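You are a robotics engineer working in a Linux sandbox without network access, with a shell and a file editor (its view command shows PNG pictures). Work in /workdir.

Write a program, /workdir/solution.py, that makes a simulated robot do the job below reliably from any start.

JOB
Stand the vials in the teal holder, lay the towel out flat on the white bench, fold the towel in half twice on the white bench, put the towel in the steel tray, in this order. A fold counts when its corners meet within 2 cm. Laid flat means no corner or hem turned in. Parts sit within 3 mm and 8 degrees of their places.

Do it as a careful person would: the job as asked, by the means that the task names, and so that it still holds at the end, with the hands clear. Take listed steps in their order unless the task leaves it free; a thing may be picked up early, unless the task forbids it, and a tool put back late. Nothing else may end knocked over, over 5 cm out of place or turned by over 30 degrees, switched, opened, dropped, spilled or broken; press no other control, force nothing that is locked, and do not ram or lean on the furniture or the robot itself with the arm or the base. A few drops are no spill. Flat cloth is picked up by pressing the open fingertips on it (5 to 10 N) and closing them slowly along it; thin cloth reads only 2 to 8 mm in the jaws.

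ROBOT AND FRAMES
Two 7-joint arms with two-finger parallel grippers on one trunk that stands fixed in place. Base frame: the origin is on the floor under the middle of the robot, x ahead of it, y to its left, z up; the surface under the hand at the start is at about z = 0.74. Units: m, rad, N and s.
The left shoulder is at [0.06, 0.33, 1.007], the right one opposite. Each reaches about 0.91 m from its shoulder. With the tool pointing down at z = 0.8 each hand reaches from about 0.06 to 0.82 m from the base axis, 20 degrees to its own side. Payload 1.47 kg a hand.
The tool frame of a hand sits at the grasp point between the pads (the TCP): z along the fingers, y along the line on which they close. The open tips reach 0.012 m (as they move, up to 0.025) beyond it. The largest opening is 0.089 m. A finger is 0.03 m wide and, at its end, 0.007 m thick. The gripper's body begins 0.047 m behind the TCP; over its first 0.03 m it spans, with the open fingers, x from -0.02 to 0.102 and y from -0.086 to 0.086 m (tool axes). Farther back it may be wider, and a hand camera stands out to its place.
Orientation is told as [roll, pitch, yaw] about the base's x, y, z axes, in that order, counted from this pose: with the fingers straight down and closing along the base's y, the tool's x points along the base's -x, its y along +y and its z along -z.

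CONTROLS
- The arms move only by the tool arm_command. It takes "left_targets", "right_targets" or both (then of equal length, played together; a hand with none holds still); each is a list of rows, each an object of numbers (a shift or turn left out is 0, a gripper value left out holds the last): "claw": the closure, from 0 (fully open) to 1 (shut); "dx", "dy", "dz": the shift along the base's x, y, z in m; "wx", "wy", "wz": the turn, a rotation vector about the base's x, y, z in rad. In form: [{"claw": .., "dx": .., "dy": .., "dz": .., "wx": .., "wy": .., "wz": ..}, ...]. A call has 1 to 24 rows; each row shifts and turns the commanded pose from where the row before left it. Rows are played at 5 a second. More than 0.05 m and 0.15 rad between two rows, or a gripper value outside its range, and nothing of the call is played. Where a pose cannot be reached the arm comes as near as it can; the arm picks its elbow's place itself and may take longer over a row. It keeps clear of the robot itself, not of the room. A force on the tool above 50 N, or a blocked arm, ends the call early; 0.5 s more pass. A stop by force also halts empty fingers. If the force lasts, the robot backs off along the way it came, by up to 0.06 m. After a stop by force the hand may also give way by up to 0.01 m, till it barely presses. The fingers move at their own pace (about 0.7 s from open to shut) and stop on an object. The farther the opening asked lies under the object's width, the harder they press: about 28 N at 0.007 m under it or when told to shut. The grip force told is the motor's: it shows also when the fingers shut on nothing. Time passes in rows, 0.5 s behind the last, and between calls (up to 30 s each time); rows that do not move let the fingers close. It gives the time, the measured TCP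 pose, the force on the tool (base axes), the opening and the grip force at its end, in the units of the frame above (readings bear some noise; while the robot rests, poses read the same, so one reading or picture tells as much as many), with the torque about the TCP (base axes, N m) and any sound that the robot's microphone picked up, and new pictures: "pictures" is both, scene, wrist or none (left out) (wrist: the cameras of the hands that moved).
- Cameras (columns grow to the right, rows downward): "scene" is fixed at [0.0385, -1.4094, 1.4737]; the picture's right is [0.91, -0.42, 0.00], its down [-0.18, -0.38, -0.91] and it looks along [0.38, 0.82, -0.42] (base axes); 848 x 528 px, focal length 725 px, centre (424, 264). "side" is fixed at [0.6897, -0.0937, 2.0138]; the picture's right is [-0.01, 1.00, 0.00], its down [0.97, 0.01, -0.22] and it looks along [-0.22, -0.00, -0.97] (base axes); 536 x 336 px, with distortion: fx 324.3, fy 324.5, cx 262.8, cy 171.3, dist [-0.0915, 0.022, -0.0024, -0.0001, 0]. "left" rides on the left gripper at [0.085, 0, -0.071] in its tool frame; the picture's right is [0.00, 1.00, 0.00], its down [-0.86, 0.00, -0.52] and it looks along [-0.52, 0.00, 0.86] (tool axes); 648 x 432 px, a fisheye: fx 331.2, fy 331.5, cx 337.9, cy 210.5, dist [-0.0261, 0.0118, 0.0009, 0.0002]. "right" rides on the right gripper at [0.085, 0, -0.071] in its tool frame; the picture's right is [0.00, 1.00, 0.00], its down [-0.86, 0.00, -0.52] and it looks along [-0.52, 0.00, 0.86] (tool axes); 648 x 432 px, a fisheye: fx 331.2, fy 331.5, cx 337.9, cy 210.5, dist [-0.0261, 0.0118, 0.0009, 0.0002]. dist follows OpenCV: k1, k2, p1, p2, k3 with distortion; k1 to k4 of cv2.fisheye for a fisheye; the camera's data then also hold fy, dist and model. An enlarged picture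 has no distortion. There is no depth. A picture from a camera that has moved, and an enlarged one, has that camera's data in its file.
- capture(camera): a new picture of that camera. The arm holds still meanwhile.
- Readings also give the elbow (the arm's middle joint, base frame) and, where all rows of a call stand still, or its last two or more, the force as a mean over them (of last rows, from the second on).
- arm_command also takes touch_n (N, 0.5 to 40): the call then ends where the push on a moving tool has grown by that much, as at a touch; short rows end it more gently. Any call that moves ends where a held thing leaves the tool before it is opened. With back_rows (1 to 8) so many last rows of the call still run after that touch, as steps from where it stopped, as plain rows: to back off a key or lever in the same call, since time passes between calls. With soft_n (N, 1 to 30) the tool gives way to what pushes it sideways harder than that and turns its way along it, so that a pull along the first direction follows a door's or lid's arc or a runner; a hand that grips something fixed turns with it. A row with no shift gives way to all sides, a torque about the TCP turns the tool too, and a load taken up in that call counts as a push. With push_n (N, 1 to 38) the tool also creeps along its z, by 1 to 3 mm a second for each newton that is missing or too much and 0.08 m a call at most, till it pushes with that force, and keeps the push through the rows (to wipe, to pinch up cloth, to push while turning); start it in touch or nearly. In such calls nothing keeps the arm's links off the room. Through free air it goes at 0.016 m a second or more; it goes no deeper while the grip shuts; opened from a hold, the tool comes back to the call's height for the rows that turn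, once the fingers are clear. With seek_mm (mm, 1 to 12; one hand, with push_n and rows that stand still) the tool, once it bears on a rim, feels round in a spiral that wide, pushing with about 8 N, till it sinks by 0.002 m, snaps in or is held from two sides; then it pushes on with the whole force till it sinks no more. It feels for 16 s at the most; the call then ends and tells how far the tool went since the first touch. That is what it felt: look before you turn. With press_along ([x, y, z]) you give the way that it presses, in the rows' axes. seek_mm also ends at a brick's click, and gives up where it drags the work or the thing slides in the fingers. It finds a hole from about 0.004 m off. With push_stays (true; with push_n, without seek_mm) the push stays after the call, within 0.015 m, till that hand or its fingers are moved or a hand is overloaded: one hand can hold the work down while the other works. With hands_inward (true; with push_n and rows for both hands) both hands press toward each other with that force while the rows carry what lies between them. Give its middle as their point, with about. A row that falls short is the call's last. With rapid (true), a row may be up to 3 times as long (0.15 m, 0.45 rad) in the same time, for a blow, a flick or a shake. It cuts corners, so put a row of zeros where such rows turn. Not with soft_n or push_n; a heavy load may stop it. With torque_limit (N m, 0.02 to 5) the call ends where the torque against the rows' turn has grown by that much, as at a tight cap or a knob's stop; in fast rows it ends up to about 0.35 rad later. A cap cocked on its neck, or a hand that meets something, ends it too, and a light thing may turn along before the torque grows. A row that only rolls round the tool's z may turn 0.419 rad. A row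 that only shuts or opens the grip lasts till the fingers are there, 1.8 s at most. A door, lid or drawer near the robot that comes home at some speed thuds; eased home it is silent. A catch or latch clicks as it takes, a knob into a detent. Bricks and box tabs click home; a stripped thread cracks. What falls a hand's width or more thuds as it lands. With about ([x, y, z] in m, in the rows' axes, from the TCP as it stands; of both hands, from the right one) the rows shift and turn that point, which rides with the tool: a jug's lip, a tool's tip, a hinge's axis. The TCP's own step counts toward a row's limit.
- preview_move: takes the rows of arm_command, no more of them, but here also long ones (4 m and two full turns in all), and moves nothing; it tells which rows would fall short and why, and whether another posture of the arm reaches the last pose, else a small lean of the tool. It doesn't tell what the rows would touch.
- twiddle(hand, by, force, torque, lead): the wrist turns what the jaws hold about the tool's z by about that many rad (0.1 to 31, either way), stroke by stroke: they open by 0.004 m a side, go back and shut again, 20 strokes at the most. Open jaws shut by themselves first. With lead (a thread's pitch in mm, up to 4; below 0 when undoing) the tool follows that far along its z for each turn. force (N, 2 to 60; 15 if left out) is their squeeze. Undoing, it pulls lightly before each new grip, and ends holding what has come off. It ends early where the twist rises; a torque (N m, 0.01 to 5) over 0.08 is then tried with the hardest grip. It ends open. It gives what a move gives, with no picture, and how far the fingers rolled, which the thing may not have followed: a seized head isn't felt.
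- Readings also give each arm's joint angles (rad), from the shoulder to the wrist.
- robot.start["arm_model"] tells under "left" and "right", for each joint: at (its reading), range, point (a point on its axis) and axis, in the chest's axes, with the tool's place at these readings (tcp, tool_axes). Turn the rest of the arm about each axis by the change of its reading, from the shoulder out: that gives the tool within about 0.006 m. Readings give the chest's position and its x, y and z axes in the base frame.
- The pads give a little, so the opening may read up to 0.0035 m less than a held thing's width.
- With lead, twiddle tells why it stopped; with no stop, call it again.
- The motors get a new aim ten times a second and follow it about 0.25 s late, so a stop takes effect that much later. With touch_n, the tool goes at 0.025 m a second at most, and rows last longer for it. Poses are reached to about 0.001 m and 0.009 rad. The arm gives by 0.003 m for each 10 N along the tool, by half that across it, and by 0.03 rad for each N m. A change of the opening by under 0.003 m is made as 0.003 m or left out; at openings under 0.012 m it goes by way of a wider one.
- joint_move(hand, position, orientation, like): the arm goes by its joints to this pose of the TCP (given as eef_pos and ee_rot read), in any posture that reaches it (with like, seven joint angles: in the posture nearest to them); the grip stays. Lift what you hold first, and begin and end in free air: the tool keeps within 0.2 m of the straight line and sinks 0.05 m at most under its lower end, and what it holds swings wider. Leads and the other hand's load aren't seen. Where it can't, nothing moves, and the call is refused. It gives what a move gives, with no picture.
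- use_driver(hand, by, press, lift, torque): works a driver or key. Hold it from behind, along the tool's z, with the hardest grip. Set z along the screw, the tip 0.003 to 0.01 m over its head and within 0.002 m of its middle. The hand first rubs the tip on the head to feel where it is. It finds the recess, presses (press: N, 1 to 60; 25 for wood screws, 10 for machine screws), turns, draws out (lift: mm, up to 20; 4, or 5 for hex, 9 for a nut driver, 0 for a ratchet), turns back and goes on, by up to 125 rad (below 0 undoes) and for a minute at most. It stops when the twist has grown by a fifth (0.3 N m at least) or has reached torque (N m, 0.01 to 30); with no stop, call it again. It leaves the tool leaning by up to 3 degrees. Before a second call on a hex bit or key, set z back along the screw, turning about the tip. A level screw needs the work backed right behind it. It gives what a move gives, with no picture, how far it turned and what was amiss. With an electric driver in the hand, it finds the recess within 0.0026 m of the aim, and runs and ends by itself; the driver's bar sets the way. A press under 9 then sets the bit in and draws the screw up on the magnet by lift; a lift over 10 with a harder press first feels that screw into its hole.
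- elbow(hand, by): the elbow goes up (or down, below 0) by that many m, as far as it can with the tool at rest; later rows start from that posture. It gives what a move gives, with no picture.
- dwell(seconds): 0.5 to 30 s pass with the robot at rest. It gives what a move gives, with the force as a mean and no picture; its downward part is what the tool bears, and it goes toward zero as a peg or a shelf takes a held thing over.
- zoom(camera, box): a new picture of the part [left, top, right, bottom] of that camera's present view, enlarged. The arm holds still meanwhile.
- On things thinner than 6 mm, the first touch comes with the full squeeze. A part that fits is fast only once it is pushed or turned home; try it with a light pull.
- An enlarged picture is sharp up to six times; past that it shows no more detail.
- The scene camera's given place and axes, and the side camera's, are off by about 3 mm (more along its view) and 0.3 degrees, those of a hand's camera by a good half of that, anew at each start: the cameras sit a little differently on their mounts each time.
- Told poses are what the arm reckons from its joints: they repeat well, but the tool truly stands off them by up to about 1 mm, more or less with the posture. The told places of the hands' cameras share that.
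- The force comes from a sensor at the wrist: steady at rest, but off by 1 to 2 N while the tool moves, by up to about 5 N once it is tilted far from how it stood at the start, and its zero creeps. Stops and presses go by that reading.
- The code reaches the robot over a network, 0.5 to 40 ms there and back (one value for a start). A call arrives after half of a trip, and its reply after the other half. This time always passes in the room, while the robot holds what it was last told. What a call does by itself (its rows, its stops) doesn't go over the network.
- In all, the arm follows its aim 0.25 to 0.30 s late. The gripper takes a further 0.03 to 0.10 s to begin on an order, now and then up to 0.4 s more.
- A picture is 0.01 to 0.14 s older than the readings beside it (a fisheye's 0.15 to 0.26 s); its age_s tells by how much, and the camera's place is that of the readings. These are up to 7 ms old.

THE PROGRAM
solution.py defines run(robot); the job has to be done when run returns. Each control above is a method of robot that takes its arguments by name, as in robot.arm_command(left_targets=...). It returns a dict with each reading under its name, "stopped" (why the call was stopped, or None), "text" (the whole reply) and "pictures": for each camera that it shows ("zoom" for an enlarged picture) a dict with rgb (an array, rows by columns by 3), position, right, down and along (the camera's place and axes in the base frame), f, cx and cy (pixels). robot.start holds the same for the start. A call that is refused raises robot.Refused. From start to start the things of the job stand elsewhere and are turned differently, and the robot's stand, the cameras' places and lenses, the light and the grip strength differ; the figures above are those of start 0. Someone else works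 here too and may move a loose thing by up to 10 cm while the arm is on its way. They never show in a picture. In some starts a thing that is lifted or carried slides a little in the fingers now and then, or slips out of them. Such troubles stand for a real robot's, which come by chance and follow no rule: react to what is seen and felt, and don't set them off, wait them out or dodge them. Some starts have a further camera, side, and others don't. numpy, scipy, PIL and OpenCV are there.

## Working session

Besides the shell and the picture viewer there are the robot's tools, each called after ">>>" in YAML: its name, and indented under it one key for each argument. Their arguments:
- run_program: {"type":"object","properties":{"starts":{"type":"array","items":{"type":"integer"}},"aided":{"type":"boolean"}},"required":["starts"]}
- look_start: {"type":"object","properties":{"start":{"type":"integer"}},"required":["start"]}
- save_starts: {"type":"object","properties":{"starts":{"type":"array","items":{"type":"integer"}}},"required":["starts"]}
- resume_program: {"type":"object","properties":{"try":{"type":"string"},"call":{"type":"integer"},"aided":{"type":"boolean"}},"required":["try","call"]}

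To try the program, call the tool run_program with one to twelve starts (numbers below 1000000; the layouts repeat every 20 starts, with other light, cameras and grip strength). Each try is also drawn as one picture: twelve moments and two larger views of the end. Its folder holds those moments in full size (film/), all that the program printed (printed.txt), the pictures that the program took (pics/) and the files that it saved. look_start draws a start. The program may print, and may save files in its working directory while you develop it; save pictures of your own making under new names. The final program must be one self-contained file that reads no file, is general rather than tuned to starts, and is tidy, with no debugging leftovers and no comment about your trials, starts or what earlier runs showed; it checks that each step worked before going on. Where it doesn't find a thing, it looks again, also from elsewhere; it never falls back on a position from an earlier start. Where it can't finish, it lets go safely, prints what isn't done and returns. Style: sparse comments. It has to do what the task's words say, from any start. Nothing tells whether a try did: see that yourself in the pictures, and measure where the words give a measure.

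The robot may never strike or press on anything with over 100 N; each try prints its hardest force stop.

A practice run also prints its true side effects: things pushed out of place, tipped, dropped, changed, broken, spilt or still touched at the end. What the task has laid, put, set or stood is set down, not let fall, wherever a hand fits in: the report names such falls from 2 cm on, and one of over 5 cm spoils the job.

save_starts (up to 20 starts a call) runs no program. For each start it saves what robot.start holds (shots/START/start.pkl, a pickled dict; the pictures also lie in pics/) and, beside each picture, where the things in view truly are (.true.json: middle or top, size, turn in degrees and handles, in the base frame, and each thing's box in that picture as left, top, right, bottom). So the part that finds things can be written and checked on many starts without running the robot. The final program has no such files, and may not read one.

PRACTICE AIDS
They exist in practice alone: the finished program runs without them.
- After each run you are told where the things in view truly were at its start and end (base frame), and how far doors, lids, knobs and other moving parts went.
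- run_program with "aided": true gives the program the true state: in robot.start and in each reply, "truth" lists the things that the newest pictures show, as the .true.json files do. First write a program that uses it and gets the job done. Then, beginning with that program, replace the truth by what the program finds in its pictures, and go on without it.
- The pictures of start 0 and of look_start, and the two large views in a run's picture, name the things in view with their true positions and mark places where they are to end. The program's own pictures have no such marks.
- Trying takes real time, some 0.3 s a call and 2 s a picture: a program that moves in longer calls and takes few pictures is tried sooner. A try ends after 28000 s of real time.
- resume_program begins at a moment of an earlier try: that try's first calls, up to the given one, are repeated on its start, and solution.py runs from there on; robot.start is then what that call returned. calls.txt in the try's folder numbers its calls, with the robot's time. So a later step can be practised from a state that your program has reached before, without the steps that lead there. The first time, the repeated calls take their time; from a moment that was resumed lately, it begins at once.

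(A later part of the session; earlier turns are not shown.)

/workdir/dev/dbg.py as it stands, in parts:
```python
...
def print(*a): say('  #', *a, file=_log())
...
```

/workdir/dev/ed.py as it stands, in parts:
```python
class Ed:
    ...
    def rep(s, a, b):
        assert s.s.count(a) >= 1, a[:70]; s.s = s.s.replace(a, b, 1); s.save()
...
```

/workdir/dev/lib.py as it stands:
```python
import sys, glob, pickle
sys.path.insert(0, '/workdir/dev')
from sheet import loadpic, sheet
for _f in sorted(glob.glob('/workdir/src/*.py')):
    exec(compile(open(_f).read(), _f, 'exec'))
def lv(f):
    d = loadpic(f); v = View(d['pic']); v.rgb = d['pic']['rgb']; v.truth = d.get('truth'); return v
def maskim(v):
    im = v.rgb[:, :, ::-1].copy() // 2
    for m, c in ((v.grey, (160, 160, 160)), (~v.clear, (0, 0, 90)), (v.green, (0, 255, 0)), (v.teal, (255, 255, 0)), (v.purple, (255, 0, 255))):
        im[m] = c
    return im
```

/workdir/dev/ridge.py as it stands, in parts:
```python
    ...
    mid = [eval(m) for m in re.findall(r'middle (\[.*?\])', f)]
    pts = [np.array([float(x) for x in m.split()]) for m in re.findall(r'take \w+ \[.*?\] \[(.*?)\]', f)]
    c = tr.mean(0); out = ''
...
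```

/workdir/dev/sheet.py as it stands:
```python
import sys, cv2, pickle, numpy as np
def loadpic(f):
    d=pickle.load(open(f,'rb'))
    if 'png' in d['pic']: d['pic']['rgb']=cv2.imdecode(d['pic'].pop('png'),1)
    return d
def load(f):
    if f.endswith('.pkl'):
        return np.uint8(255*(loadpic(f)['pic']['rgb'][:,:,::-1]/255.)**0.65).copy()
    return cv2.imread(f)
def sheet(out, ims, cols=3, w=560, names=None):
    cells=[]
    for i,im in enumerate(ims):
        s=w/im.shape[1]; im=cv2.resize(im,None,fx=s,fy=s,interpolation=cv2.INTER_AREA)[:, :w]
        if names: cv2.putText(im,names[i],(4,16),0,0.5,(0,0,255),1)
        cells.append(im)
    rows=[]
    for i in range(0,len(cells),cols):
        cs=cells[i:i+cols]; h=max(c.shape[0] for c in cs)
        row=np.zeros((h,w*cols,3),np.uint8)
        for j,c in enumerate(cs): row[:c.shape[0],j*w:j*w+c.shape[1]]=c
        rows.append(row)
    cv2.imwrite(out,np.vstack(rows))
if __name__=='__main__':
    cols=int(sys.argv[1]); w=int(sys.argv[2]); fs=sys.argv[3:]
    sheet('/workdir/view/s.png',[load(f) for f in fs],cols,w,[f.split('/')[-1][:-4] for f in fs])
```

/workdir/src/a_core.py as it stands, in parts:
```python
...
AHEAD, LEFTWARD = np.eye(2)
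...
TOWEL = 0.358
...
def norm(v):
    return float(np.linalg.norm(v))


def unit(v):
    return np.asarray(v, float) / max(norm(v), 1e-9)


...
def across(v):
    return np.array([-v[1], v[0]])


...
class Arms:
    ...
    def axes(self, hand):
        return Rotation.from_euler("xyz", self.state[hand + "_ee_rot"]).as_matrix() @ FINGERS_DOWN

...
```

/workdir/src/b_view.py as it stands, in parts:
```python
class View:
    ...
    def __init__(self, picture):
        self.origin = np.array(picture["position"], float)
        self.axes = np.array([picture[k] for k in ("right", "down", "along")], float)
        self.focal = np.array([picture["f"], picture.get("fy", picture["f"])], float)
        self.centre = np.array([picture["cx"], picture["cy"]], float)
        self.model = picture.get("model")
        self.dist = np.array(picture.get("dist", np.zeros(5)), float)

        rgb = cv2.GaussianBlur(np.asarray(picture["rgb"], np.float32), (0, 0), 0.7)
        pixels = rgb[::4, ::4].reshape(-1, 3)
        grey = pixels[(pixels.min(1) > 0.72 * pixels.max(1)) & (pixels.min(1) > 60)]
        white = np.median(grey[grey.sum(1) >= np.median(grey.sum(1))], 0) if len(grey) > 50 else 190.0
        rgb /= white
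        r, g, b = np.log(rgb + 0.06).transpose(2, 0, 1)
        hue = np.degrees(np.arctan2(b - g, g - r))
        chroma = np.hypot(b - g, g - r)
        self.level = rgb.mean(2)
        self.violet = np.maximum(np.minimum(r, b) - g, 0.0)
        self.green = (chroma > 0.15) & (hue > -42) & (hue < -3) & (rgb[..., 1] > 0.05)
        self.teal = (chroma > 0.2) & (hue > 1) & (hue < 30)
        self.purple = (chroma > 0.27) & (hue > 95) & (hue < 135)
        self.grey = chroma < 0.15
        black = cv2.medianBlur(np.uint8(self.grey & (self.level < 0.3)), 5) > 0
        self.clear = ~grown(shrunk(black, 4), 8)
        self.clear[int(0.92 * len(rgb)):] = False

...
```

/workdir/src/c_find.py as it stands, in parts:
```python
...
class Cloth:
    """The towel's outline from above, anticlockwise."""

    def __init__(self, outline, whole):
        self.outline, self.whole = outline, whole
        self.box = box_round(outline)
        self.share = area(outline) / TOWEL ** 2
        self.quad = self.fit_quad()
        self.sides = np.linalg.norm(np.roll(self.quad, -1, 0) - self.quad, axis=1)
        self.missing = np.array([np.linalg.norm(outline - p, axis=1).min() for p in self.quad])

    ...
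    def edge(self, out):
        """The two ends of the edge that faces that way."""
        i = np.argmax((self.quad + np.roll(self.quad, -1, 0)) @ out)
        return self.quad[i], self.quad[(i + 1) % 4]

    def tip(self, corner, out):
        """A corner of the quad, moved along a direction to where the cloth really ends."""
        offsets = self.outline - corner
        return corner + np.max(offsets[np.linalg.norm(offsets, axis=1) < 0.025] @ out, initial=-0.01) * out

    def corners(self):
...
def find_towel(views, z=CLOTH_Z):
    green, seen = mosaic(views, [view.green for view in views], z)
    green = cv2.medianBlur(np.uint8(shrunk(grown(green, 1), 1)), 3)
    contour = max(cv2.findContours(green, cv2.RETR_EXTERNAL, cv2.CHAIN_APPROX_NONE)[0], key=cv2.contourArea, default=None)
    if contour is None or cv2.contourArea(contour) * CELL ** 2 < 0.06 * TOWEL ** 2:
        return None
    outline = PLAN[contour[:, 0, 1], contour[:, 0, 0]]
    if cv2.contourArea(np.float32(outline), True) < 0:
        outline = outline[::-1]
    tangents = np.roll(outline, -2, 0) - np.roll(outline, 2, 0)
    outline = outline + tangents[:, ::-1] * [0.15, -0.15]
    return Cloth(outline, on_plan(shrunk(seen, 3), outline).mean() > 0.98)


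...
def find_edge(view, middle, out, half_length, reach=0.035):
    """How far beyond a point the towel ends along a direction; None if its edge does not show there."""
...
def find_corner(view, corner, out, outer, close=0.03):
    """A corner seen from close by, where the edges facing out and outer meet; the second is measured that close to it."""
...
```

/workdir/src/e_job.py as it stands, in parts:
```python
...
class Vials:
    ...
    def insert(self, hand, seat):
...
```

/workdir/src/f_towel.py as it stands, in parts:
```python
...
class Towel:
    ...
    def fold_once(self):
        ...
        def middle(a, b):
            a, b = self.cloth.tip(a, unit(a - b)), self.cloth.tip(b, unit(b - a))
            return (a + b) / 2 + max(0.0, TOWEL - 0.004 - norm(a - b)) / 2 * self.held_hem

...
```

```bash
cd /workdir && cat > /tmp/c.py <<'E'
import sys, re; sys.path.insert(0, '/workdir/dev')
from lib import *
import lib; lib.print = lambda *a: None
np.set_printoptions(precision=1, suppress=True, linewidth=200)
R = []
for d in sorted(glob.glob('runs/069*') + glob.glob('runs/070*') + glob.glob('runs/080*')):
    L = open(d + '/log.txt').read()
    if '== fold_once' not in L or L.count('NOTE hem') > 1: continue
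    sp = L.split('== fold_once')[0]
    n = int(re.findall(r'TRUE n(\d+)', sp)[-1]); tr = np.array(eval(re.findall(r'TRUE .*? (\[\[.*?\]\])', sp)[-1]))[:, :2]
    f = L.split('== fold_once')[1]; m = int(re.findall(r'\n(\d+) capture', f)[0])
    row = []
    for name in ('p%03d_left' % (n - 1), 'p%03d_right' % n, 'p%03d_left' % m, 'p%03d_right' % (m + 1)):
        v = lv(d + '/' + name + '.pkl')
        for s in ((1, -1) if len(row) < 8 else ((1,) if 'left' in name else (-1,))):
            far = tr[np.argmax(tr @ [1, s])]
            c = find_corner(v, far, AHEAD, s * LEFTWARD)
            row += list((c - far) * 1e3) if c is not None else [np.nan] * 2
    R.append(row); print(d[-3:], np.array(row), v.centre, v.axes[0].round())
print(np.nanmean(R, 0), '\n', np.nanstd(R, 0))
E
python3 /tmp/c.py
```

```text
444 [-1.   1.   0.5  4.   0.5 -1.5  2.5 -0.5 -2.5  0.5  2.  -1. ] [337.9 210.5] [1. 0. 0.]
449 [-1.   0.5 -2.5  5.   3.5 -4.   1.   0.5 -1.5  0.5 -7.5  0.5] [337.9 210.5] [ 1.  0. -0.]
450 [-5.5  1.  -4.5 10.  -1.  -6.5  1.5 -1.  -8.5  1.5  0.   2.5] [337.9 210.5] [1. 0. 0.]
451 [ 2.  -0.5  nan  nan  2.  -4.5  6.  -3.   1.   0.5  4.5 -2.5] [337.9 210.5] [ 1. -0. -0.]
452 [-5.   0.  -3.   7.5  0.  -5.   3.5 -1.  -4.5  2.   5.   0. ] [337.9 210.5] [1. 0. 0.]
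453 [-3.  -1.  -1.5 -2.   1.5 -3.   3.5 -6.  -4.  -1.   3.  -3.5] [337.9 210.5] [1. 0. 0.]
454 [ 2.  -4.5  2.5 -3.   0.  -1.5 -1.  -1.   1.5 -3.   5.5 -3. ] [337.9 210.5] [ 1.  0. -0.]
456 [-4.5  1.5 -2.   4.5 -2.  -1.5  1.5  3.5 -3.5  1.   5.  -1. ] [337.9 210.5] [1. 0. 0.]
457 [-3.5 -0.5  1.5  4.   0.  -4.   4.5 -1.  -5.5  1.   5.   1. ] [337.9 210.5] [1. 0. 0.]
458 [-2.  -0.5  0.5  3.5  1.5  0.5  5.5  2.  -2.  -0.5  8.  -2.5] [337.9 210.5] [ 1.  0. -0.]
459 [-0.5 -0.5  0.5  0.   2.  -3.   4.   1.5  1.5 -2.   5.5 -0.5] [337.9 210.5] [ 1.  0. -0.]
461 [-2.   3.  -1.   3.5  3.  -4.5  3.5  1.  -0.5  2.5  2.   0. ] [337.9 210.5] [1. 0. 0.]
462 [ 0.   2.   2.   2.8  1.5 -1.5  4.  -1.5  0.   2.5  3.5  1. ] [337.9 210.5] [ 1. -0. -0.]
464 [-2.  -2.5  3.   0.5  2.  -1.5  5.5  3.  -5.   0.   2.5  0.5] [337.9 210.5] [1. 0. 0.]
465 [-2.   2.   3.5  4.   0.   3.   5.   6.  -3.5  3.   4.5 -1. ] [337.9 210.5] [ 1. -0.  0.]
466 [-0.5  2.   2.5  1.5  3.5 -6.   6.  -4.  -0.5  2.   1.   0. ] [337.9 210.5] [ 1.  0. -0.]
471 [ 1.5  1.5  1.5  3.8  1.5 -3.   3.   0.   0.   1.5  2.5 -1.5] [337.9 210.5] [ 1. -0.  0.]
475 [ 2.5 -2.5  1.  -3.  -2.5 -8.  -3.5  0.5  6.5 -4.  -3.5  2.5] [337.9 210.5] [ 1.  0. -0.]
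491 [-2.5 -1.  -1.   4.  -2.  -5.5  0.5 -0.5 -6.5  0.5  1.5  0.5] [337.9 210.5] [ 1.  0. -0.]
495 [ 0.  -0.5 -1.   4.5  0.5 -2.5 -0.5  0.5 -1.5  0.   0.   2.5] [337.9 210.5] [ 1. -0.  0.]
500 [-2.5  0.5 -1.   2.5  5.  -2.5  6.5 -2.5 -3.5  1.5  3.   1. ] [337.9 210.5] [ 1.  0. -0.]
504 [-3.   2.   0.5  4.   0.5  0.   5.   3.  -2.5  2.   4.5  1.5] [337.9 210.5] [ 1. -0.  0.]
506 [-6.5  0.  -4.5  4.   0.5  3.   3.5  3.  -6.5  0.   5.  -2.5] [337.9 210.5] [1. 0. 0.]
508 [ 12.5  -8.   -1.5   1.    nan   nan  -1.5  -4.   13.  -10.   -4.   -1. ] [337.9 210.5] [ 1.  0. -0.]
511 [-4.5 -1.  -2.   3.  -2.  -5.   1.   0.  -3.5 -1.   1.   2. ] [337.9 210.5] [ 1.  0. -0.]
519 [-2.   0.   0.5  5.  -2.  -5.   2.5  2.  -2.5  0.   1.5  2.5] [337.9 210.5] [ 1. -0.  0.]
531 [-5.5  2.  -4.5  4.5  4.5  0.5  5.5  2.5 -5.   1.5 -2.5 -1. ] [337.9 210.5] [1. 0. 0.]
539 [-1.  -0.5 -1.   3.5  2.  -4.   3.  -2.  -2.  -1.5  3.  -1. ] [337.9 210.5] [1. 0. 0.]
[-1.4 -0.2 -0.4  3.1  0.9 -2.8  2.9  0.  -1.8  0.   2.2 -0.1] 
 [3.5 2.2 2.2 2.8 2.  2.6 2.5 2.6 4.1 2.5 3.3 1.7]
```

```bash
cd /workdir && cat dev/ed.py dev/lint.py dev/xp.sh && python3 - <<'E'
import sys; sys.path.insert(0, 'dev')
from ed import Ed
e = Ed('src/b_view.py')
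e.rep('''np.array([picture["cx"], picture["cy"]], float)''', '''np.array([picture["cx"], picture["cy"]]) - 0.5''')
e = Ed('src/c_find.py')
e.rep('''    def tip(self, corner, out):
        """A corner of the quad, moved along a direction to where the cloth really ends."""
        offsets = self.outline - corner
        return corner + np.max(offsets[np.linalg.norm(offsets, axis=1) < 0.025] @ out, initial=-0.01) * out
''', '''    def end(self, corner, out):
        """A corner of the quad, moved along one of its edges to where the views, on average, show the cloth to end."""
        inward = across(out) * np.sign(across(out) @ (self.box.centre - corner))
        shifts = [find_edge(view, corner + 0.03 * inward, out, 0.015) for view in self.views]
        return corner + np.mean([shift for shift in shifts if shift is not None] or 0.0) * out
''')
e.rep('''    def __init__(self, outline, whole):
        self.outline, self.whole = outline, whole''', '''    def __init__(self, views, outline, whole):
        self.views, self.outline, self.whole = views, outline, whole''')
e.rep('return Cloth(outline,', 'return Cloth(views, outline,')
e = Ed('src/f_towel.py')
e.rep('''            a, b = self.cloth.tip(a, unit(a - b)), self.cloth.tip(b, unit(b - a))
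            return (a + b) / 2 + max(0.0, TOWEL - 0.004 - norm(a - b)) / 2 * self.held_hem''', '''            a, b = self.cloth.end(a, unit(a - b)), self.cloth.end(b, unit(b - a))
            return (a + b) / 2 + (TOWEL + 0.003 - norm(a - b)) / 2 * self.held_hem''')
E
grep -n "\.tip(" src/* dev/*.py; cat > /tmp/c.py <<'E'
import sys, re; sys.path.insert(0, '/workdir/dev')
from lib import *
import lib; lib.print = lambda *a: None
np.set_printoptions(precision=1, suppress=True, linewidth=200)
R = []
for d in sorted(glob.glob('runs/069*') + glob.glob('runs/070*') + glob.glob('runs/080*')):
    L = open(d + '/log.txt').read()
    if '== fold_once' not in L: continue
    sp = L.split('== fold_once')[0]
    n = int(re.findall(r'TRUE n(\d+)', sp)[-1]); tr = np.array(eval(re.findall(r'TRUE .*? (\[\[.*?\]\])', sp)[-1]))[:, :2]
    f = L.split('== fold_once')[1]
    pts = [np.array([float(x) for x in m.split()]) for m in re.findall(r'take \w+ \[.*?\] \[(.*?)\]', f)]
    c = find_towel([lv(d + '/' + name + '.pkl') for name in ('p%03d_left' % (n - 1), 'p%03d_right' % n)])
    row = []; k = L.count('NOTE hem')
    for s, old in zip((1, -1), pts):
        a, b = c.edge(s * LEFTWARD); a, b = c.end(a, unit(a - b)), c.end(b, unit(b - a))
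        p = (a + b) / 2 + (TOWEL + 0.003 - norm(a - b)) / 2 * -AHEAD * (k == 1)
        far = tr[np.argmax(tr @ [1, s])]; row += [(norm(far - p) - .179) * 1e3, (p - old)[0] * 1e3, norm(a - b) * 1e3]
    print(d[-3:], k, np.array(row))
    if k == 1 and d[-3:] != '508': R.append(row)
print(np.nanmean(R, 0), '\n', np.nanstd(R, 0))
E
python3 /tmp/c.py
```

```text
class Ed:
    def __init__(s, p): s.p = '/workdir/' + p; s.s = open(s.p).read()
    def rep(s, a, b):
        assert s.s.count(a) >= 1, a[:70]; s.s = s.s.replace(a, b, 1); s.save()
    def between(s, a, b, new):
        i = s.s.index(a); j = s.s.index(b, i) if b else len(s.s); s.s = s.s[:i] + new + s.s[j:]; s.save()
    def save(s): open(s.p, 'w').write(s.s)
# undefined globals, unknown method names, unused definitions
import sys, dis, builtins, re, types; sys.path.insert(0, '/workdir'); sys.dont_write_bytecode = True
import solution
src = open('/workdir/solution.py').read()
def walk(c):
    for i in dis.get_instructions(c):
        if i.opname == 'LOAD_GLOBAL' and not hasattr(solution, i.argval) and not hasattr(builtins, i.argval): print('UNDEFINED', i.argval, c.co_name)
    for k in c.co_consts:
        if isinstance(k, types.CodeType): walk(k)
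walk(compile(src, 's', 'exec'))
for n in set(re.findall(r'(?:self|arms|bench|fingers|cloth)\.(\w+)', src)):
    if not re.search(r'def %s\b|\.%s\b[^=\n]*=|"[^"\n]*\b%s\b' % (n, n, n), src): print('UNKNOWN attr', n)
for n in re.findall(r'^\s*def (\w+)', src, re.M) + re.findall(r'^([A-Z_]+) =', src, re.M):
    if len(re.findall(r'\b%s\b' % n, src)) < 2 and not n.startswith('__') and n not in ('setup',): print('unused', n)
#!/bin/bash
cd /workdir; echo "$1" > /tmp/q.py; cat ${X:-dev/x6.py} /tmp/p.py /tmp/q.py > /tmp/m.py; dev/build.sh /tmp/m.py | grep -v LOOKOUTS; true
444 1 [  1.5  -0.4 340.3  -0.1  -4.3 340.6]
449 1 [  0.9   4.3 345.1   1.7  -6.4 352.3]
450 1 [  4.1   2.7 339.2   3.2  -8.  338.9]
451 1 [ -1.1  -3.2 340.9  -3.9  -3.8 336.8]
452 1 [  3.5   3.3 353.    1.2  -6.8 344.9]
453 1 [  1.8   2.3 339.7   0.6  -7.8 339.6]
454 1 [  1.5  -4.4 338.7  -0.4   1.1 349.6]
456 1 [  4.    1.1 341.1   1.7  -6.2 340.3]
457 1 [  3.2   0.5 343.9  -1.9  -4.8 348.2]
458 1 [  1.7   1.4 348.8  -1.3  -7.3 348. ]
459 1 [  0.4   2.3 346.6  -1.2  -6.  341.3]
460 2 [ -5.5   3.5 342.8   0.1  -6.1 342.5]
461 1 [  1.   -2.2 342.7  -0.3  -5.2 340. ]
462 1 [  0.3  -3.8 350.6  -0.8  -5.1 341.9]
464 1 [  1.6  -1.7 346.6  -2.9  -5.1 345.5]
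465 1 [  0.8  -1.5 356.2  -1.7  -3.6 347.7]
466 1 [ -0.5  -1.9 341.6  -2.5  -3.7 344.9]
471 1 [ -0.3  -4.3 342.7  -0.8  -4.3 343.8]
475 1 [  2.2  -6.9 340.4   2.   -1.4 350.1]
491 1 [  3.6  -2.8 347.5   1.7  -4.  344.1]
495 1 [  0.2  -3.9 341.4   2.3  -5.5 338.8]
500 1 [ -0.    0.4 341.7  -1.3  -6.8 343.8]
501 2 [ -4.3   1.2 345.6  -8.8  -1.2 339.7]
502 2 [ -2.3   3.3 346.9 -14.8  -2.1 339.5]
504 1 [  2.2  -2.8 345.8  -1.5  -5.5 346.3]
506 1 [  4.4  -1.7 344.8   1.6  -7.6 339.8]
508 1 [-14.8  -2.  340.6   1.3  -4.5 348.8]
511 1 [  4.5  -2.  340.7   1.7  -4.9 339.6]
515 3 [ -5.6  -0.3 338.2  -5.7  -1.5 346.1]
519 1 [  3.3  -4.9 341.6  -0.2  -3.8 342.6]
524 2 [-10.2  10.  332.6  -9.7   6.7 338.9]
531 1 [  1.3   1.1 342.7   0.9  -9.1 339.3]
539 1 [  1.3  -1.5 348.3   0.1  -5.5 346.7]
[  1.8  -1.1 344.2  -0.1  -5.2 343.5] 
 [1.6 2.7 4.3 1.7 2.1 4. ]
```

```bash
cd /workdir && cat dev/peeks.py; python3 dev/peeks.py lying:0 4 480 runs/080*; for d in runs/080*; do echo $d $(sed -n '/== fold_once/,$p' $d/log.txt | grep -m1 TRUE | cut -c1-200); done
```

```text
# peeks.py kinds cols width dirs : zoom pictures of the given peek kinds (kind[:index])
import sys, re
sys.path.insert(0, '/workdir/dev')
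from sheet import *
kinds = sys.argv[1].split(','); cols = int(sys.argv[2]); w = int(sys.argv[3]); ims = []; names = []
for d in sys.argv[4:]:
    P = re.findall(r'peek (\w+) (\d+)', open(d + '/log.txt').read())
    for k in kinds:
        k, i, back = (k.split(':') + ['0', '0'])[:3]
        ns = [int(n) for kk, n in P if kk == k]
        try:
            n = ns[int(i)] - int(back); ims.append(load('%s/p%03d_zoom.pkl' % (d, n))); names.append('%s:%d %s' % (d.split('start')[-1], n, k))
        except (IndexError, OSError): pass
sheet('/workdir/view/s.png', ims, cols, w, names)
runs/080_start500 # TRUE n86 open 0.98 top 0.756 [[0.333, -0.179, 0.743], [0.673, -0.184, 0.741], [0.676, 0.17, 0.741], [0.335, 0.178, 0.742]] d [340, 341, 354, 357, 489, 495]
runs/080_start501 # TRUE n111 open 0.97 top 0.755 [[0.336, -0.145, 0.745], [0.675, -0.144, 0.741], [0.683, 0.211, 0.741], [0.336, 0.212, 0.741]] d [339, 347, 355, 357, 492, 497]
runs/080_start502 # TRUE n108 open 0.99 top 0.756 [[0.335, -0.14, 0.741], [0.668, -0.148, 0.741], [0.682, 0.209, 0.741], [0.332, 0.208, 0.746]] d [333, 348, 350, 357, 490, 492]
runs/080_start504 # TRUE n91 open 0.97 top 0.753 [[0.412, -0.172, 0.751], [0.752, -0.181, 0.741], [0.761, 0.174, 0.741], [0.416, 0.176, 0.741]] d [340, 345, 348, 355, 490, 492]
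runs/080_start506 # TRUE n89 open 0.96 top 0.755 [[0.371, -0.176, 0.742], [0.711, -0.173, 0.741], [0.716, 0.179, 0.741], [0.367, 0.178, 0.741]] d [340, 349, 352, 354, 491, 495]
runs/080_start508 # TRUE n108 open 0.94 top 0.766 [[0.322, -0.172, 0.742], [0.669, -0.155, 0.741], [0.63, 0.198, 0.743], [0.305, 0.172, 0.744]] d [326, 344, 347, 355, 481, 489]
runs/080_start511 # TRUE n89 open 0.96 top 0.756 [[0.368, -0.206, 0.741], [0.708, -0.207, 0.741], [0.714, 0.147, 0.741], [0.369, 0.142, 0.746]] d [340, 345, 348, 354, 487, 494]
runs/080_start515 # TRUE n125 open 0.98 top 0.753 [[0.38, -0.215, 0.741], [0.729, -0.212, 0.741], [0.726, 0.143, 0.744], [0.382, 0.141, 0.741]] d [344, 349, 355, 356, 495, 498]
runs/080_start519 # TRUE n94 open 0.97 top 0.755 [[0.365, -0.094, 0.746], [0.707, -0.099, 0.741], [0.714, 0.257, 0.741], [0.377, 0.26, 0.741]] d [337, 342, 354, 356, 488, 495]
runs/080_start524 # TRUE n126 open 0.94 top 0.756 [[0.416, -0.171, 0.744], [0.761, -0.161, 0.741], [0.746, 0.193, 0.741], [0.429, 0.182, 0.741]] d [317, 345, 353, 354, 477, 491]
runs/080_start531 # TRUE n92 open 0.96 top 0.756 [[0.375, -0.209, 0.741], [0.713, -0.21, 0.741], [0.714, 0.143, 0.741], [0.373, 0.143, 0.741]] d [338, 341, 352, 353, 489, 490]
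runs/080_start539 # TRUE n92 open 0.98 top 0.751 [[0.365, -0.081, 0.749], [0.714, -0.085, 0.741], [0.709, 0.271, 0.741], [0.36, 0.262, 0.746]] d [343, 349, 349, 356, 492, 496]
```

View /workdir/view/s.png

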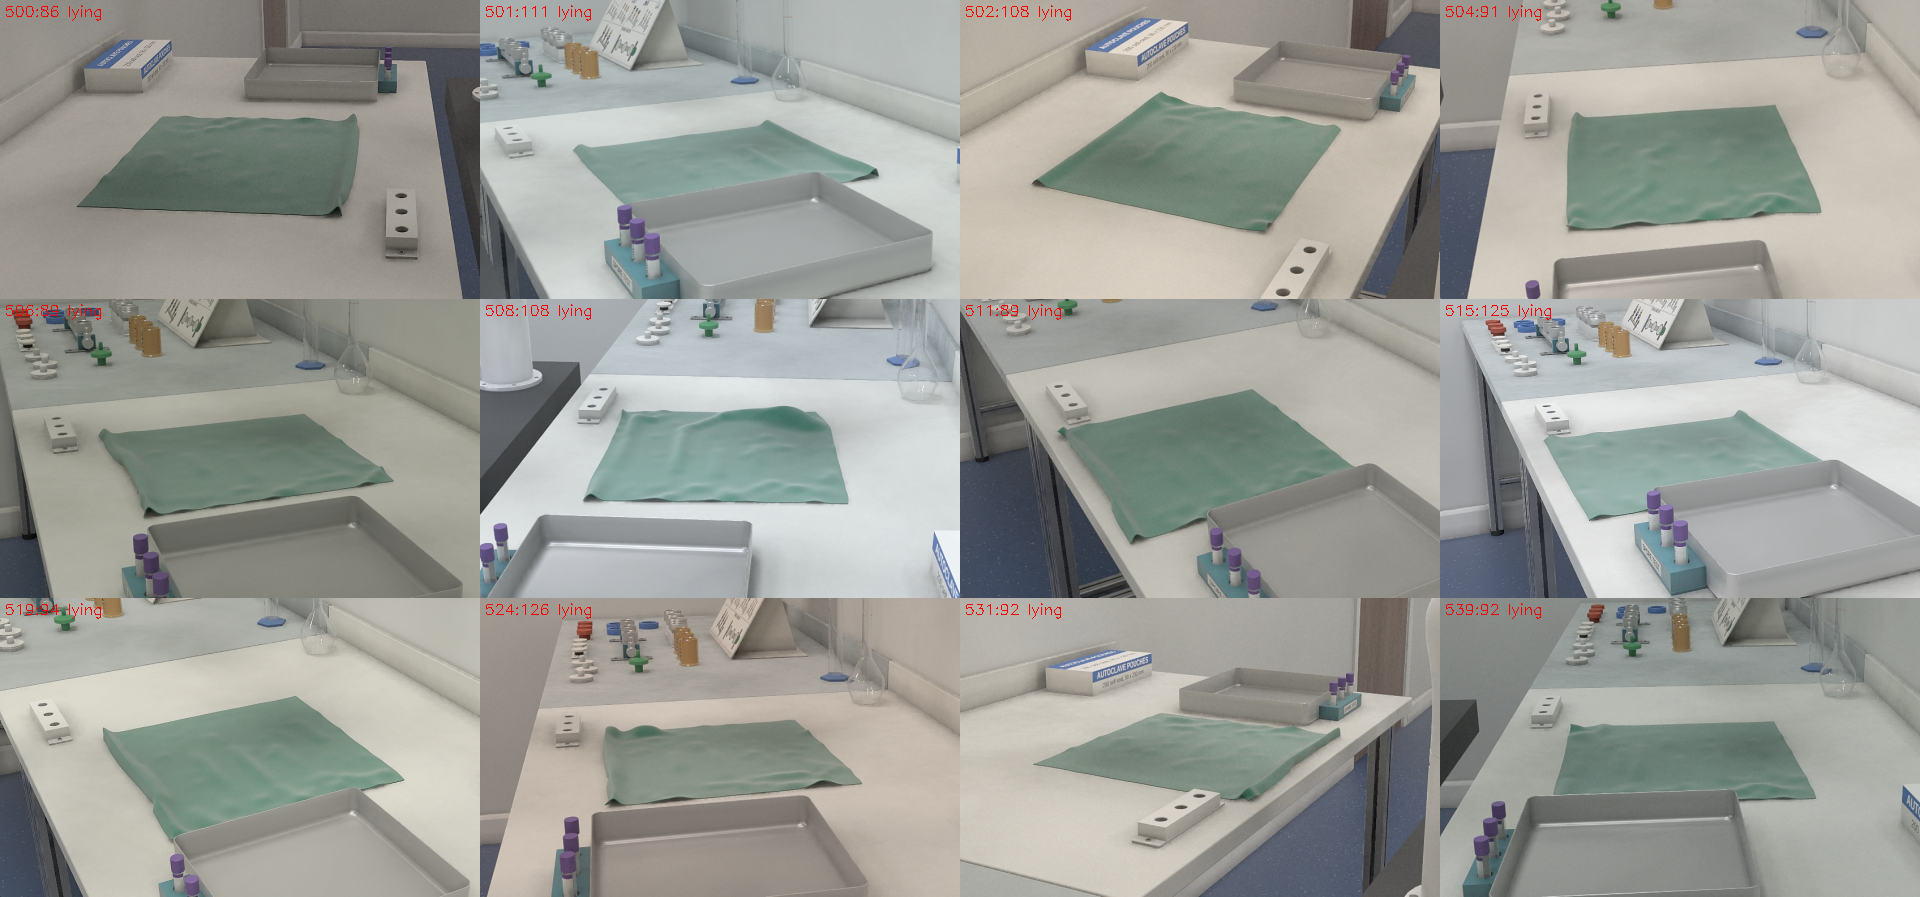

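```bash
cd /workdir && python3 - <<'E'
import re, glob, numpy as np
R = []
for d in sorted(glob.glob('runs/06[79]*') + glob.glob('runs/070*') + glob.glob('runs/080*')):
    L = open(d + '/log.txt').read()
    for m in re.finditer(r'cloth share (\S+) whole \d ragged (\S+) sides \[(.*?)\] missing \[(.*?)\][^\n]*\n[^\n]*open (\S+) top (\S+) (\[\[.*?\]\]) d (\[.*?\])', L):
        s = np.array([float(x) for x in m[3].split()]); mi = max(float(x) for x in m[4].split())
        if abs(s - .179).max() < .04 and float(m[2]) < .025:
            c = np.array(eval(m[7]))[:, :2]; d2 = np.linalg.norm(c[:, None] - c, axis=2).max()
            R.append((eval(m[8])[-1], round(d2 * 1e3), round(max(abs(s - .179).max(), float(m[2]), mi - .004) * 1e3), (s * 1e3).round().tolist(), m[2], mi, m[1], d[-3:]))
for r in sorted(R)[22:]: print(*r)
for d in sorted(glob.glob('runs/069*') + glob.glob('runs/070*') + glob.glob('runs/080*')):
    L = open(d + '/log.txt').read()
    for m in re.finditer(r'# strip (\[array.*\])\n.* d (\[.*\])', L):
        c = eval(m[1].replace('array', 'np.array'))
        if any(x is None for x in c): continue
        print(d[-3:], round(np.linalg.norm(c[0] - c[1]) * 1e3 - 358), round(np.linalg.norm(c[2] - c[1]) * 1e3 - 179), eval(m[2])[:2], end=' | ')
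E
```

```text
11 10 9 [184.0, 181.0, 170.0, 180.0] 0.003 0.009 0.248 453
11 10 12 [174.0, 183.0, 191.0, 180.0] 0.002 0.008 0.256 402
12 9 4 [181.0, 175.0, 180.0, 182.0] 0.004 0.008 0.250 506
12 9 7 [186.0, 181.0, 175.0, 180.0] 0.003 0.009 0.253 456
12 9 8 [177.0, 179.0, 187.0, 182.0] 0.002 0.006 0.255 511
12 9 9 [181.0, 179.0, 188.0, 182.0] 0.002 0.009 0.258 508
12 10 3 [181.0, 176.0, 177.0, 176.0] 0.002 0.004 0.246 449
12 10 4 [183.0, 178.0, 176.0, 177.0] 0.002 0.004 0.249 515
12 10 7 [176.0, 178.0, 186.0, 184.0] 0.002 0.007 0.256 506
12 11 3 [182.0, 177.0, 178.0, 179.0] 0.002 0.004 0.250 504
12 11 4 [176.0, 178.0, 183.0, 183.0] 0.003 0.005 0.254 524
13 7 6 [185.0, 178.0, 185.0, 181.0] 0.003 0.005 0.258 450
13 8 7 [179.0, 178.0, 184.0, 186.0] 0.003 0.006 0.257 500
13 9 5 [184.0, 181.0, 178.0, 180.0] 0.003 0.005 0.254 459
13 9 8 [187.0, 177.0, 174.0, 182.0] 0.004 0.009 0.251 459
13 10 3 [177.0, 180.0, 180.0, 176.0] 0.003 0.006 0.247 460
13 10 5 [180.0, 180.0, 184.0, 179.0] 0.002 0.004 0.254 457
13 10 6 [182.0, 180.0, 173.0, 184.0] 0.003 0.005 0.251 404
13 11 2 [181.0, 177.0, 178.0, 181.0] 0.002 0.006 0.250 465
13 11 5 [178.0, 178.0, 184.0, 183.0] 0.002 0.006 0.254 475
14 10 5 [184.0, 178.0, 182.0, 180.0] 0.002 0.005 0.256 466
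14 12 4 [178.0, 176.0, 181.0, 177.0] 0.004 0.004 0.248 515
14 12 5 [183.0, 174.0, 177.0, 180.0] 0.002 0.004 0.248 465
14 12 6 [178.0, 179.0, 181.0, 185.0] 0.002 0.005 0.254 471
14 12 9 [180.0, 183.0, 181.0, 188.0] 0.005 0.01 0.260 500
14 12 10 [181.0, 181.0, 189.0, 181.0] 0.002 0.007 0.260 539
14 13 6 [175.0, 179.0, 184.0, 173.0] 0.003 0.01 0.246 428
15 11 7 [176.0, 182.0, 186.0, 176.0] 0.003 0.01 0.251 453
15 11 13 [179.0, 181.0, 192.0, 179.0] 0.003 0.007 0.259 539
15 13 2 [180.0, 179.0, 178.0, 179.0] 0.002 0.005 0.250 495
15 14 5 [178.0, 184.0, 178.0, 179.0] 0.003 0.005 0.252 407
15 14 8 [174.0, 181.0, 187.0, 180.0] 0.003 0.012 0.252 454
16 12 9 [176.0, 179.0, 188.0, 184.0] 0.004 0.008 0.257 464
16 15 3 [181.0, 176.0, 177.0, 182.0] 0.002 0.004 0.250 460
17 14 3 [181.0, 178.0, 181.0, 182.0] 0.002 0.007 0.254 444
17 15 6 [176.0, 179.0, 185.0, 179.0] 0.002 0.006 0.252 511
18 18 14 [182.0, 180.0, 165.0, 180.0] 0.003 0.007 0.243 444
19 13 5 [179.0, 174.0, 182.0, 183.0] 0.003 0.008 0.251 461
19 17 11 [173.0, 176.0, 190.0, 183.0] 0.003 0.007 0.252 464
19 19 12 [167.0, 180.0, 182.0, 174.0] 0.002 0.005 0.239 454
20 18 5 [175.0, 179.0, 184.0, 181.0] 0.005 0.008 0.250 471
20 20 6 [179.0, 173.0, 182.0, 184.0] 0.003 0.01 0.250 466
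21 21 9 [177.0, 186.0, 188.0, 180.0] 0.003 0.01 0.259 462
22 20 5 [174.0, 184.0, 184.0, 177.0] 0.003 0.004 0.251 471
22 22 5 [178.0, 177.0, 184.0, 176.0] 0.002 0.006 0.248 423
23 23 14 [187.0, 181.0, 165.0, 182.0] 0.003 0.007 0.247 451
24 20 15 [177.0, 177.0, 194.0, 184.0] 0.003 0.015 0.256 461
24 23 6 [179.0, 179.0, 185.0, 183.0] 0.003 0.01 0.254 407
25 25 6 [179.0, 173.0, 181.0, 181.0] 0.002 0.006 0.249 423
25 25 9 [177.0, 179.0, 188.0, 181.0] 0.002 0.007 0.256 452
30 27 23 [180.0, 186.0, 202.0, 184.0] 0.014 0.021 0.270 461
30 29 10 [176.0, 174.0, 188.0, 188.0] 0.002 0.014 0.256 452
35 33 23 [179.0, 185.0, 202.0, 186.0] 0.017 0.021 0.271 461
444 5 1 [2, 6] | 449 2 -1 [7, 9] | 450 0 -2 [6, 13] | 451 0 -1 [3, 5] | 452 0 -4 [7, 17] | 453 5 0 [5, 6] | 454 1 -2 [4, 5] | 456 5 0 [5, 7] | 457 -1 -1 [3, 5] | 458 1 0 [4, 7] | 459 3 -1 [5, 7] | 460 2 -2 [1, 2] | 461 9 2 [8, 21] | 462 4 1 [6, 8] | 464 3 -1 [5, 16] | 465 3 0 [4, 8] | 466 3 1 [5, 6] | 471 2 0 [4, 8] | 475 4 1 [4, 5] | 495 1 -1 [2, 6] | 500 4 -1 [5, 6] | 501 5 -1 [3, 5] | 502 6 -1 [4, 10] | 504 4 0 [3, 10] | 506 1 -2 [2, 5] | 508 2 -2 [4, 5] | 511 0 -3 [2, 12] | 515 0 -3 [3, 4] | 519 2 1 [4, 8] | 524 1 -1 [5, 5] | 531 7 0 [11, 36] | 539 0 0 [6, 9] | 
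```

```bash
cd /workdir && python3 - <<'E'
import re, glob, numpy as np
for d in sorted(glob.glob('runs/067*') + glob.glob('runs/069*') + glob.glob('runs/070*') + glob.glob('runs/080*')):
    L = open(d + '/log.txt').read()
    for m in re.finditer(r' R n1 (\[\S+\]) r(\[\S+\])[^\n]*\n(?:[^\n]*\n){3,5}  # strip (\[array.*\])\n.* (\[\[.*\]\]) d (\[.*\])', L):
        c = eval(m[3].replace('array', 'np.array'))
        if any(x is None for x in c): continue
        p = np.array(eval(m[1]))[:2]; way = (c[1] - c[0]) / np.linalg.norm(c[1] - c[0]); left = np.array([-way[1], way[0]])
        t = np.array(eval(m[4]))[:, :2]
        print(d[-3:], round((c[0] - p) @ left * 1e3), ((t - p) @ left * 1e3).round(), ((t - p) @ way * 1e3).round(), eval(m[5])[:2])
E
```

```text
400 177 [173. 170. 173. 175.] [-14. -17. 338. 345.] [4, 8]
402 175 [172. 171. 172. 173.] [ -7. -15. 339. 348.] [9, 9]
404 175 [172. 168. 174. 175.] [-13. -14. 341. 340.] [2, 4]
407 174 [170. 167. 167. 169.] [-10.  -6. 343. 338.] [5, 9]
419 175 [173. 170. 172. 173.] [-14. -18. 336. 343.] [7, 9]
423 173 [168. 169. 173. 170.] [-13. 341. 347.   0.] [7, 13]
428 175 [170. 170. 172. 172.] [-16. -19. 339. 336.] [3, 5]
444 174 [172. 170. 171. 174.] [-12. -13. 341. 346.] [2, 6]
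449 176 [174. 172. 173. 174.] [-14. -18. 338. 345.] [7, 9]
450 174 [170. 171. 173. 172.] [ -9. -17. 340. 346.] [6, 13]
451 174 [172. 168. 171. 173.] [-14. -12. 342. 344.] [3, 5]
452 171 [170. 169. 168. 151.] [ -2.  -9. 347. 351.] [7, 17]
453 174 [174. 169. 173. 174.] [-12. -13. 340. 346.] [5, 6]
454 171 [174. 170. 173. 171.] [-11. -13. 343. 342.] [4, 5]
456 177 [172. 168. 174. 175.] [-13. -16. 339. 346.] [5, 7]
457 173 [171. 170. 169. 171.] [-12. -14. 342. 344.] [3, 5]
458 177 [171. 172. 174. 174.] [ -9. -16. 340. 344.] [4, 7]
459 177 [175. 171. 176. 174.] [-13. -16. 339. 343.] [5, 7]
460 172 [173. 171. 173. 174.] [-13. -12. 344. 344.] [1, 2]
461 174 [170. 150. 169. 171.] [-17. -23. 333. 341.] [8, 21]
462 175 [171. 171. 171. 172.] [-10. -14. 342. 348.] [6, 8]
464 169 [172. 170. 170. 170.] [ -7. -13. 343. 348.] [5, 16]
465 176 [173. 169. 174. 176.] [-12. -13. 341. 343.] [4, 8]
466 177 [174. 169. 171. 173.] [-14. -14. 339. 345.] [5, 6]
471 176 [172. 169. 170. 174.] [-12. -13. 344. 344.] [4, 8]
475 170 [168. 168. 168. 171.] [ -6. -11. 345. 347.] [4, 5]
495 173 [172. 171. 170. 174.] [ -8. -10. 346. 350.] [2, 6]
500 174 [171. 170. 172. 174.] [-11. -15. 342. 348.] [5, 6]
501 170 [171. 169. 171. 172.] [-12. -13. 343. 346.] [3, 5]
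502 174 [171. 165. 171. 171.] [ -3. -11. 345. 347.] [4, 10]
504 176 [172. 169. 173. 174.] [-13. -15. 340. 343.] [3, 10]
506 175 [173. 168. 173. 174.] [-12. -12. 344. 345.] [2, 5]
508 176 [173. 170. 175. 174.] [-14. -16. 339. 340.] [4, 5]
511 173 [172. 170. 172. 169.] [-12. -12. 343. 341.] [2, 12]
515 175 [174. 171. 170. 173.] [-13. -13. 344. 342.] [3, 4]
519 175 [172. 169. 171. 173.] [-12. -13. 342. 345.] [4, 8]
524 175 [173. 169. 173. 172.] [-14. -16. 339. 344.] [5, 5]
531 178 [175. 140. 171. 173.] [-11. -19. 335. 346.] [11, 36]
539 176 [174. 170. 173. 174.] [-10. -15. 341. 344.] [6, 9]
```

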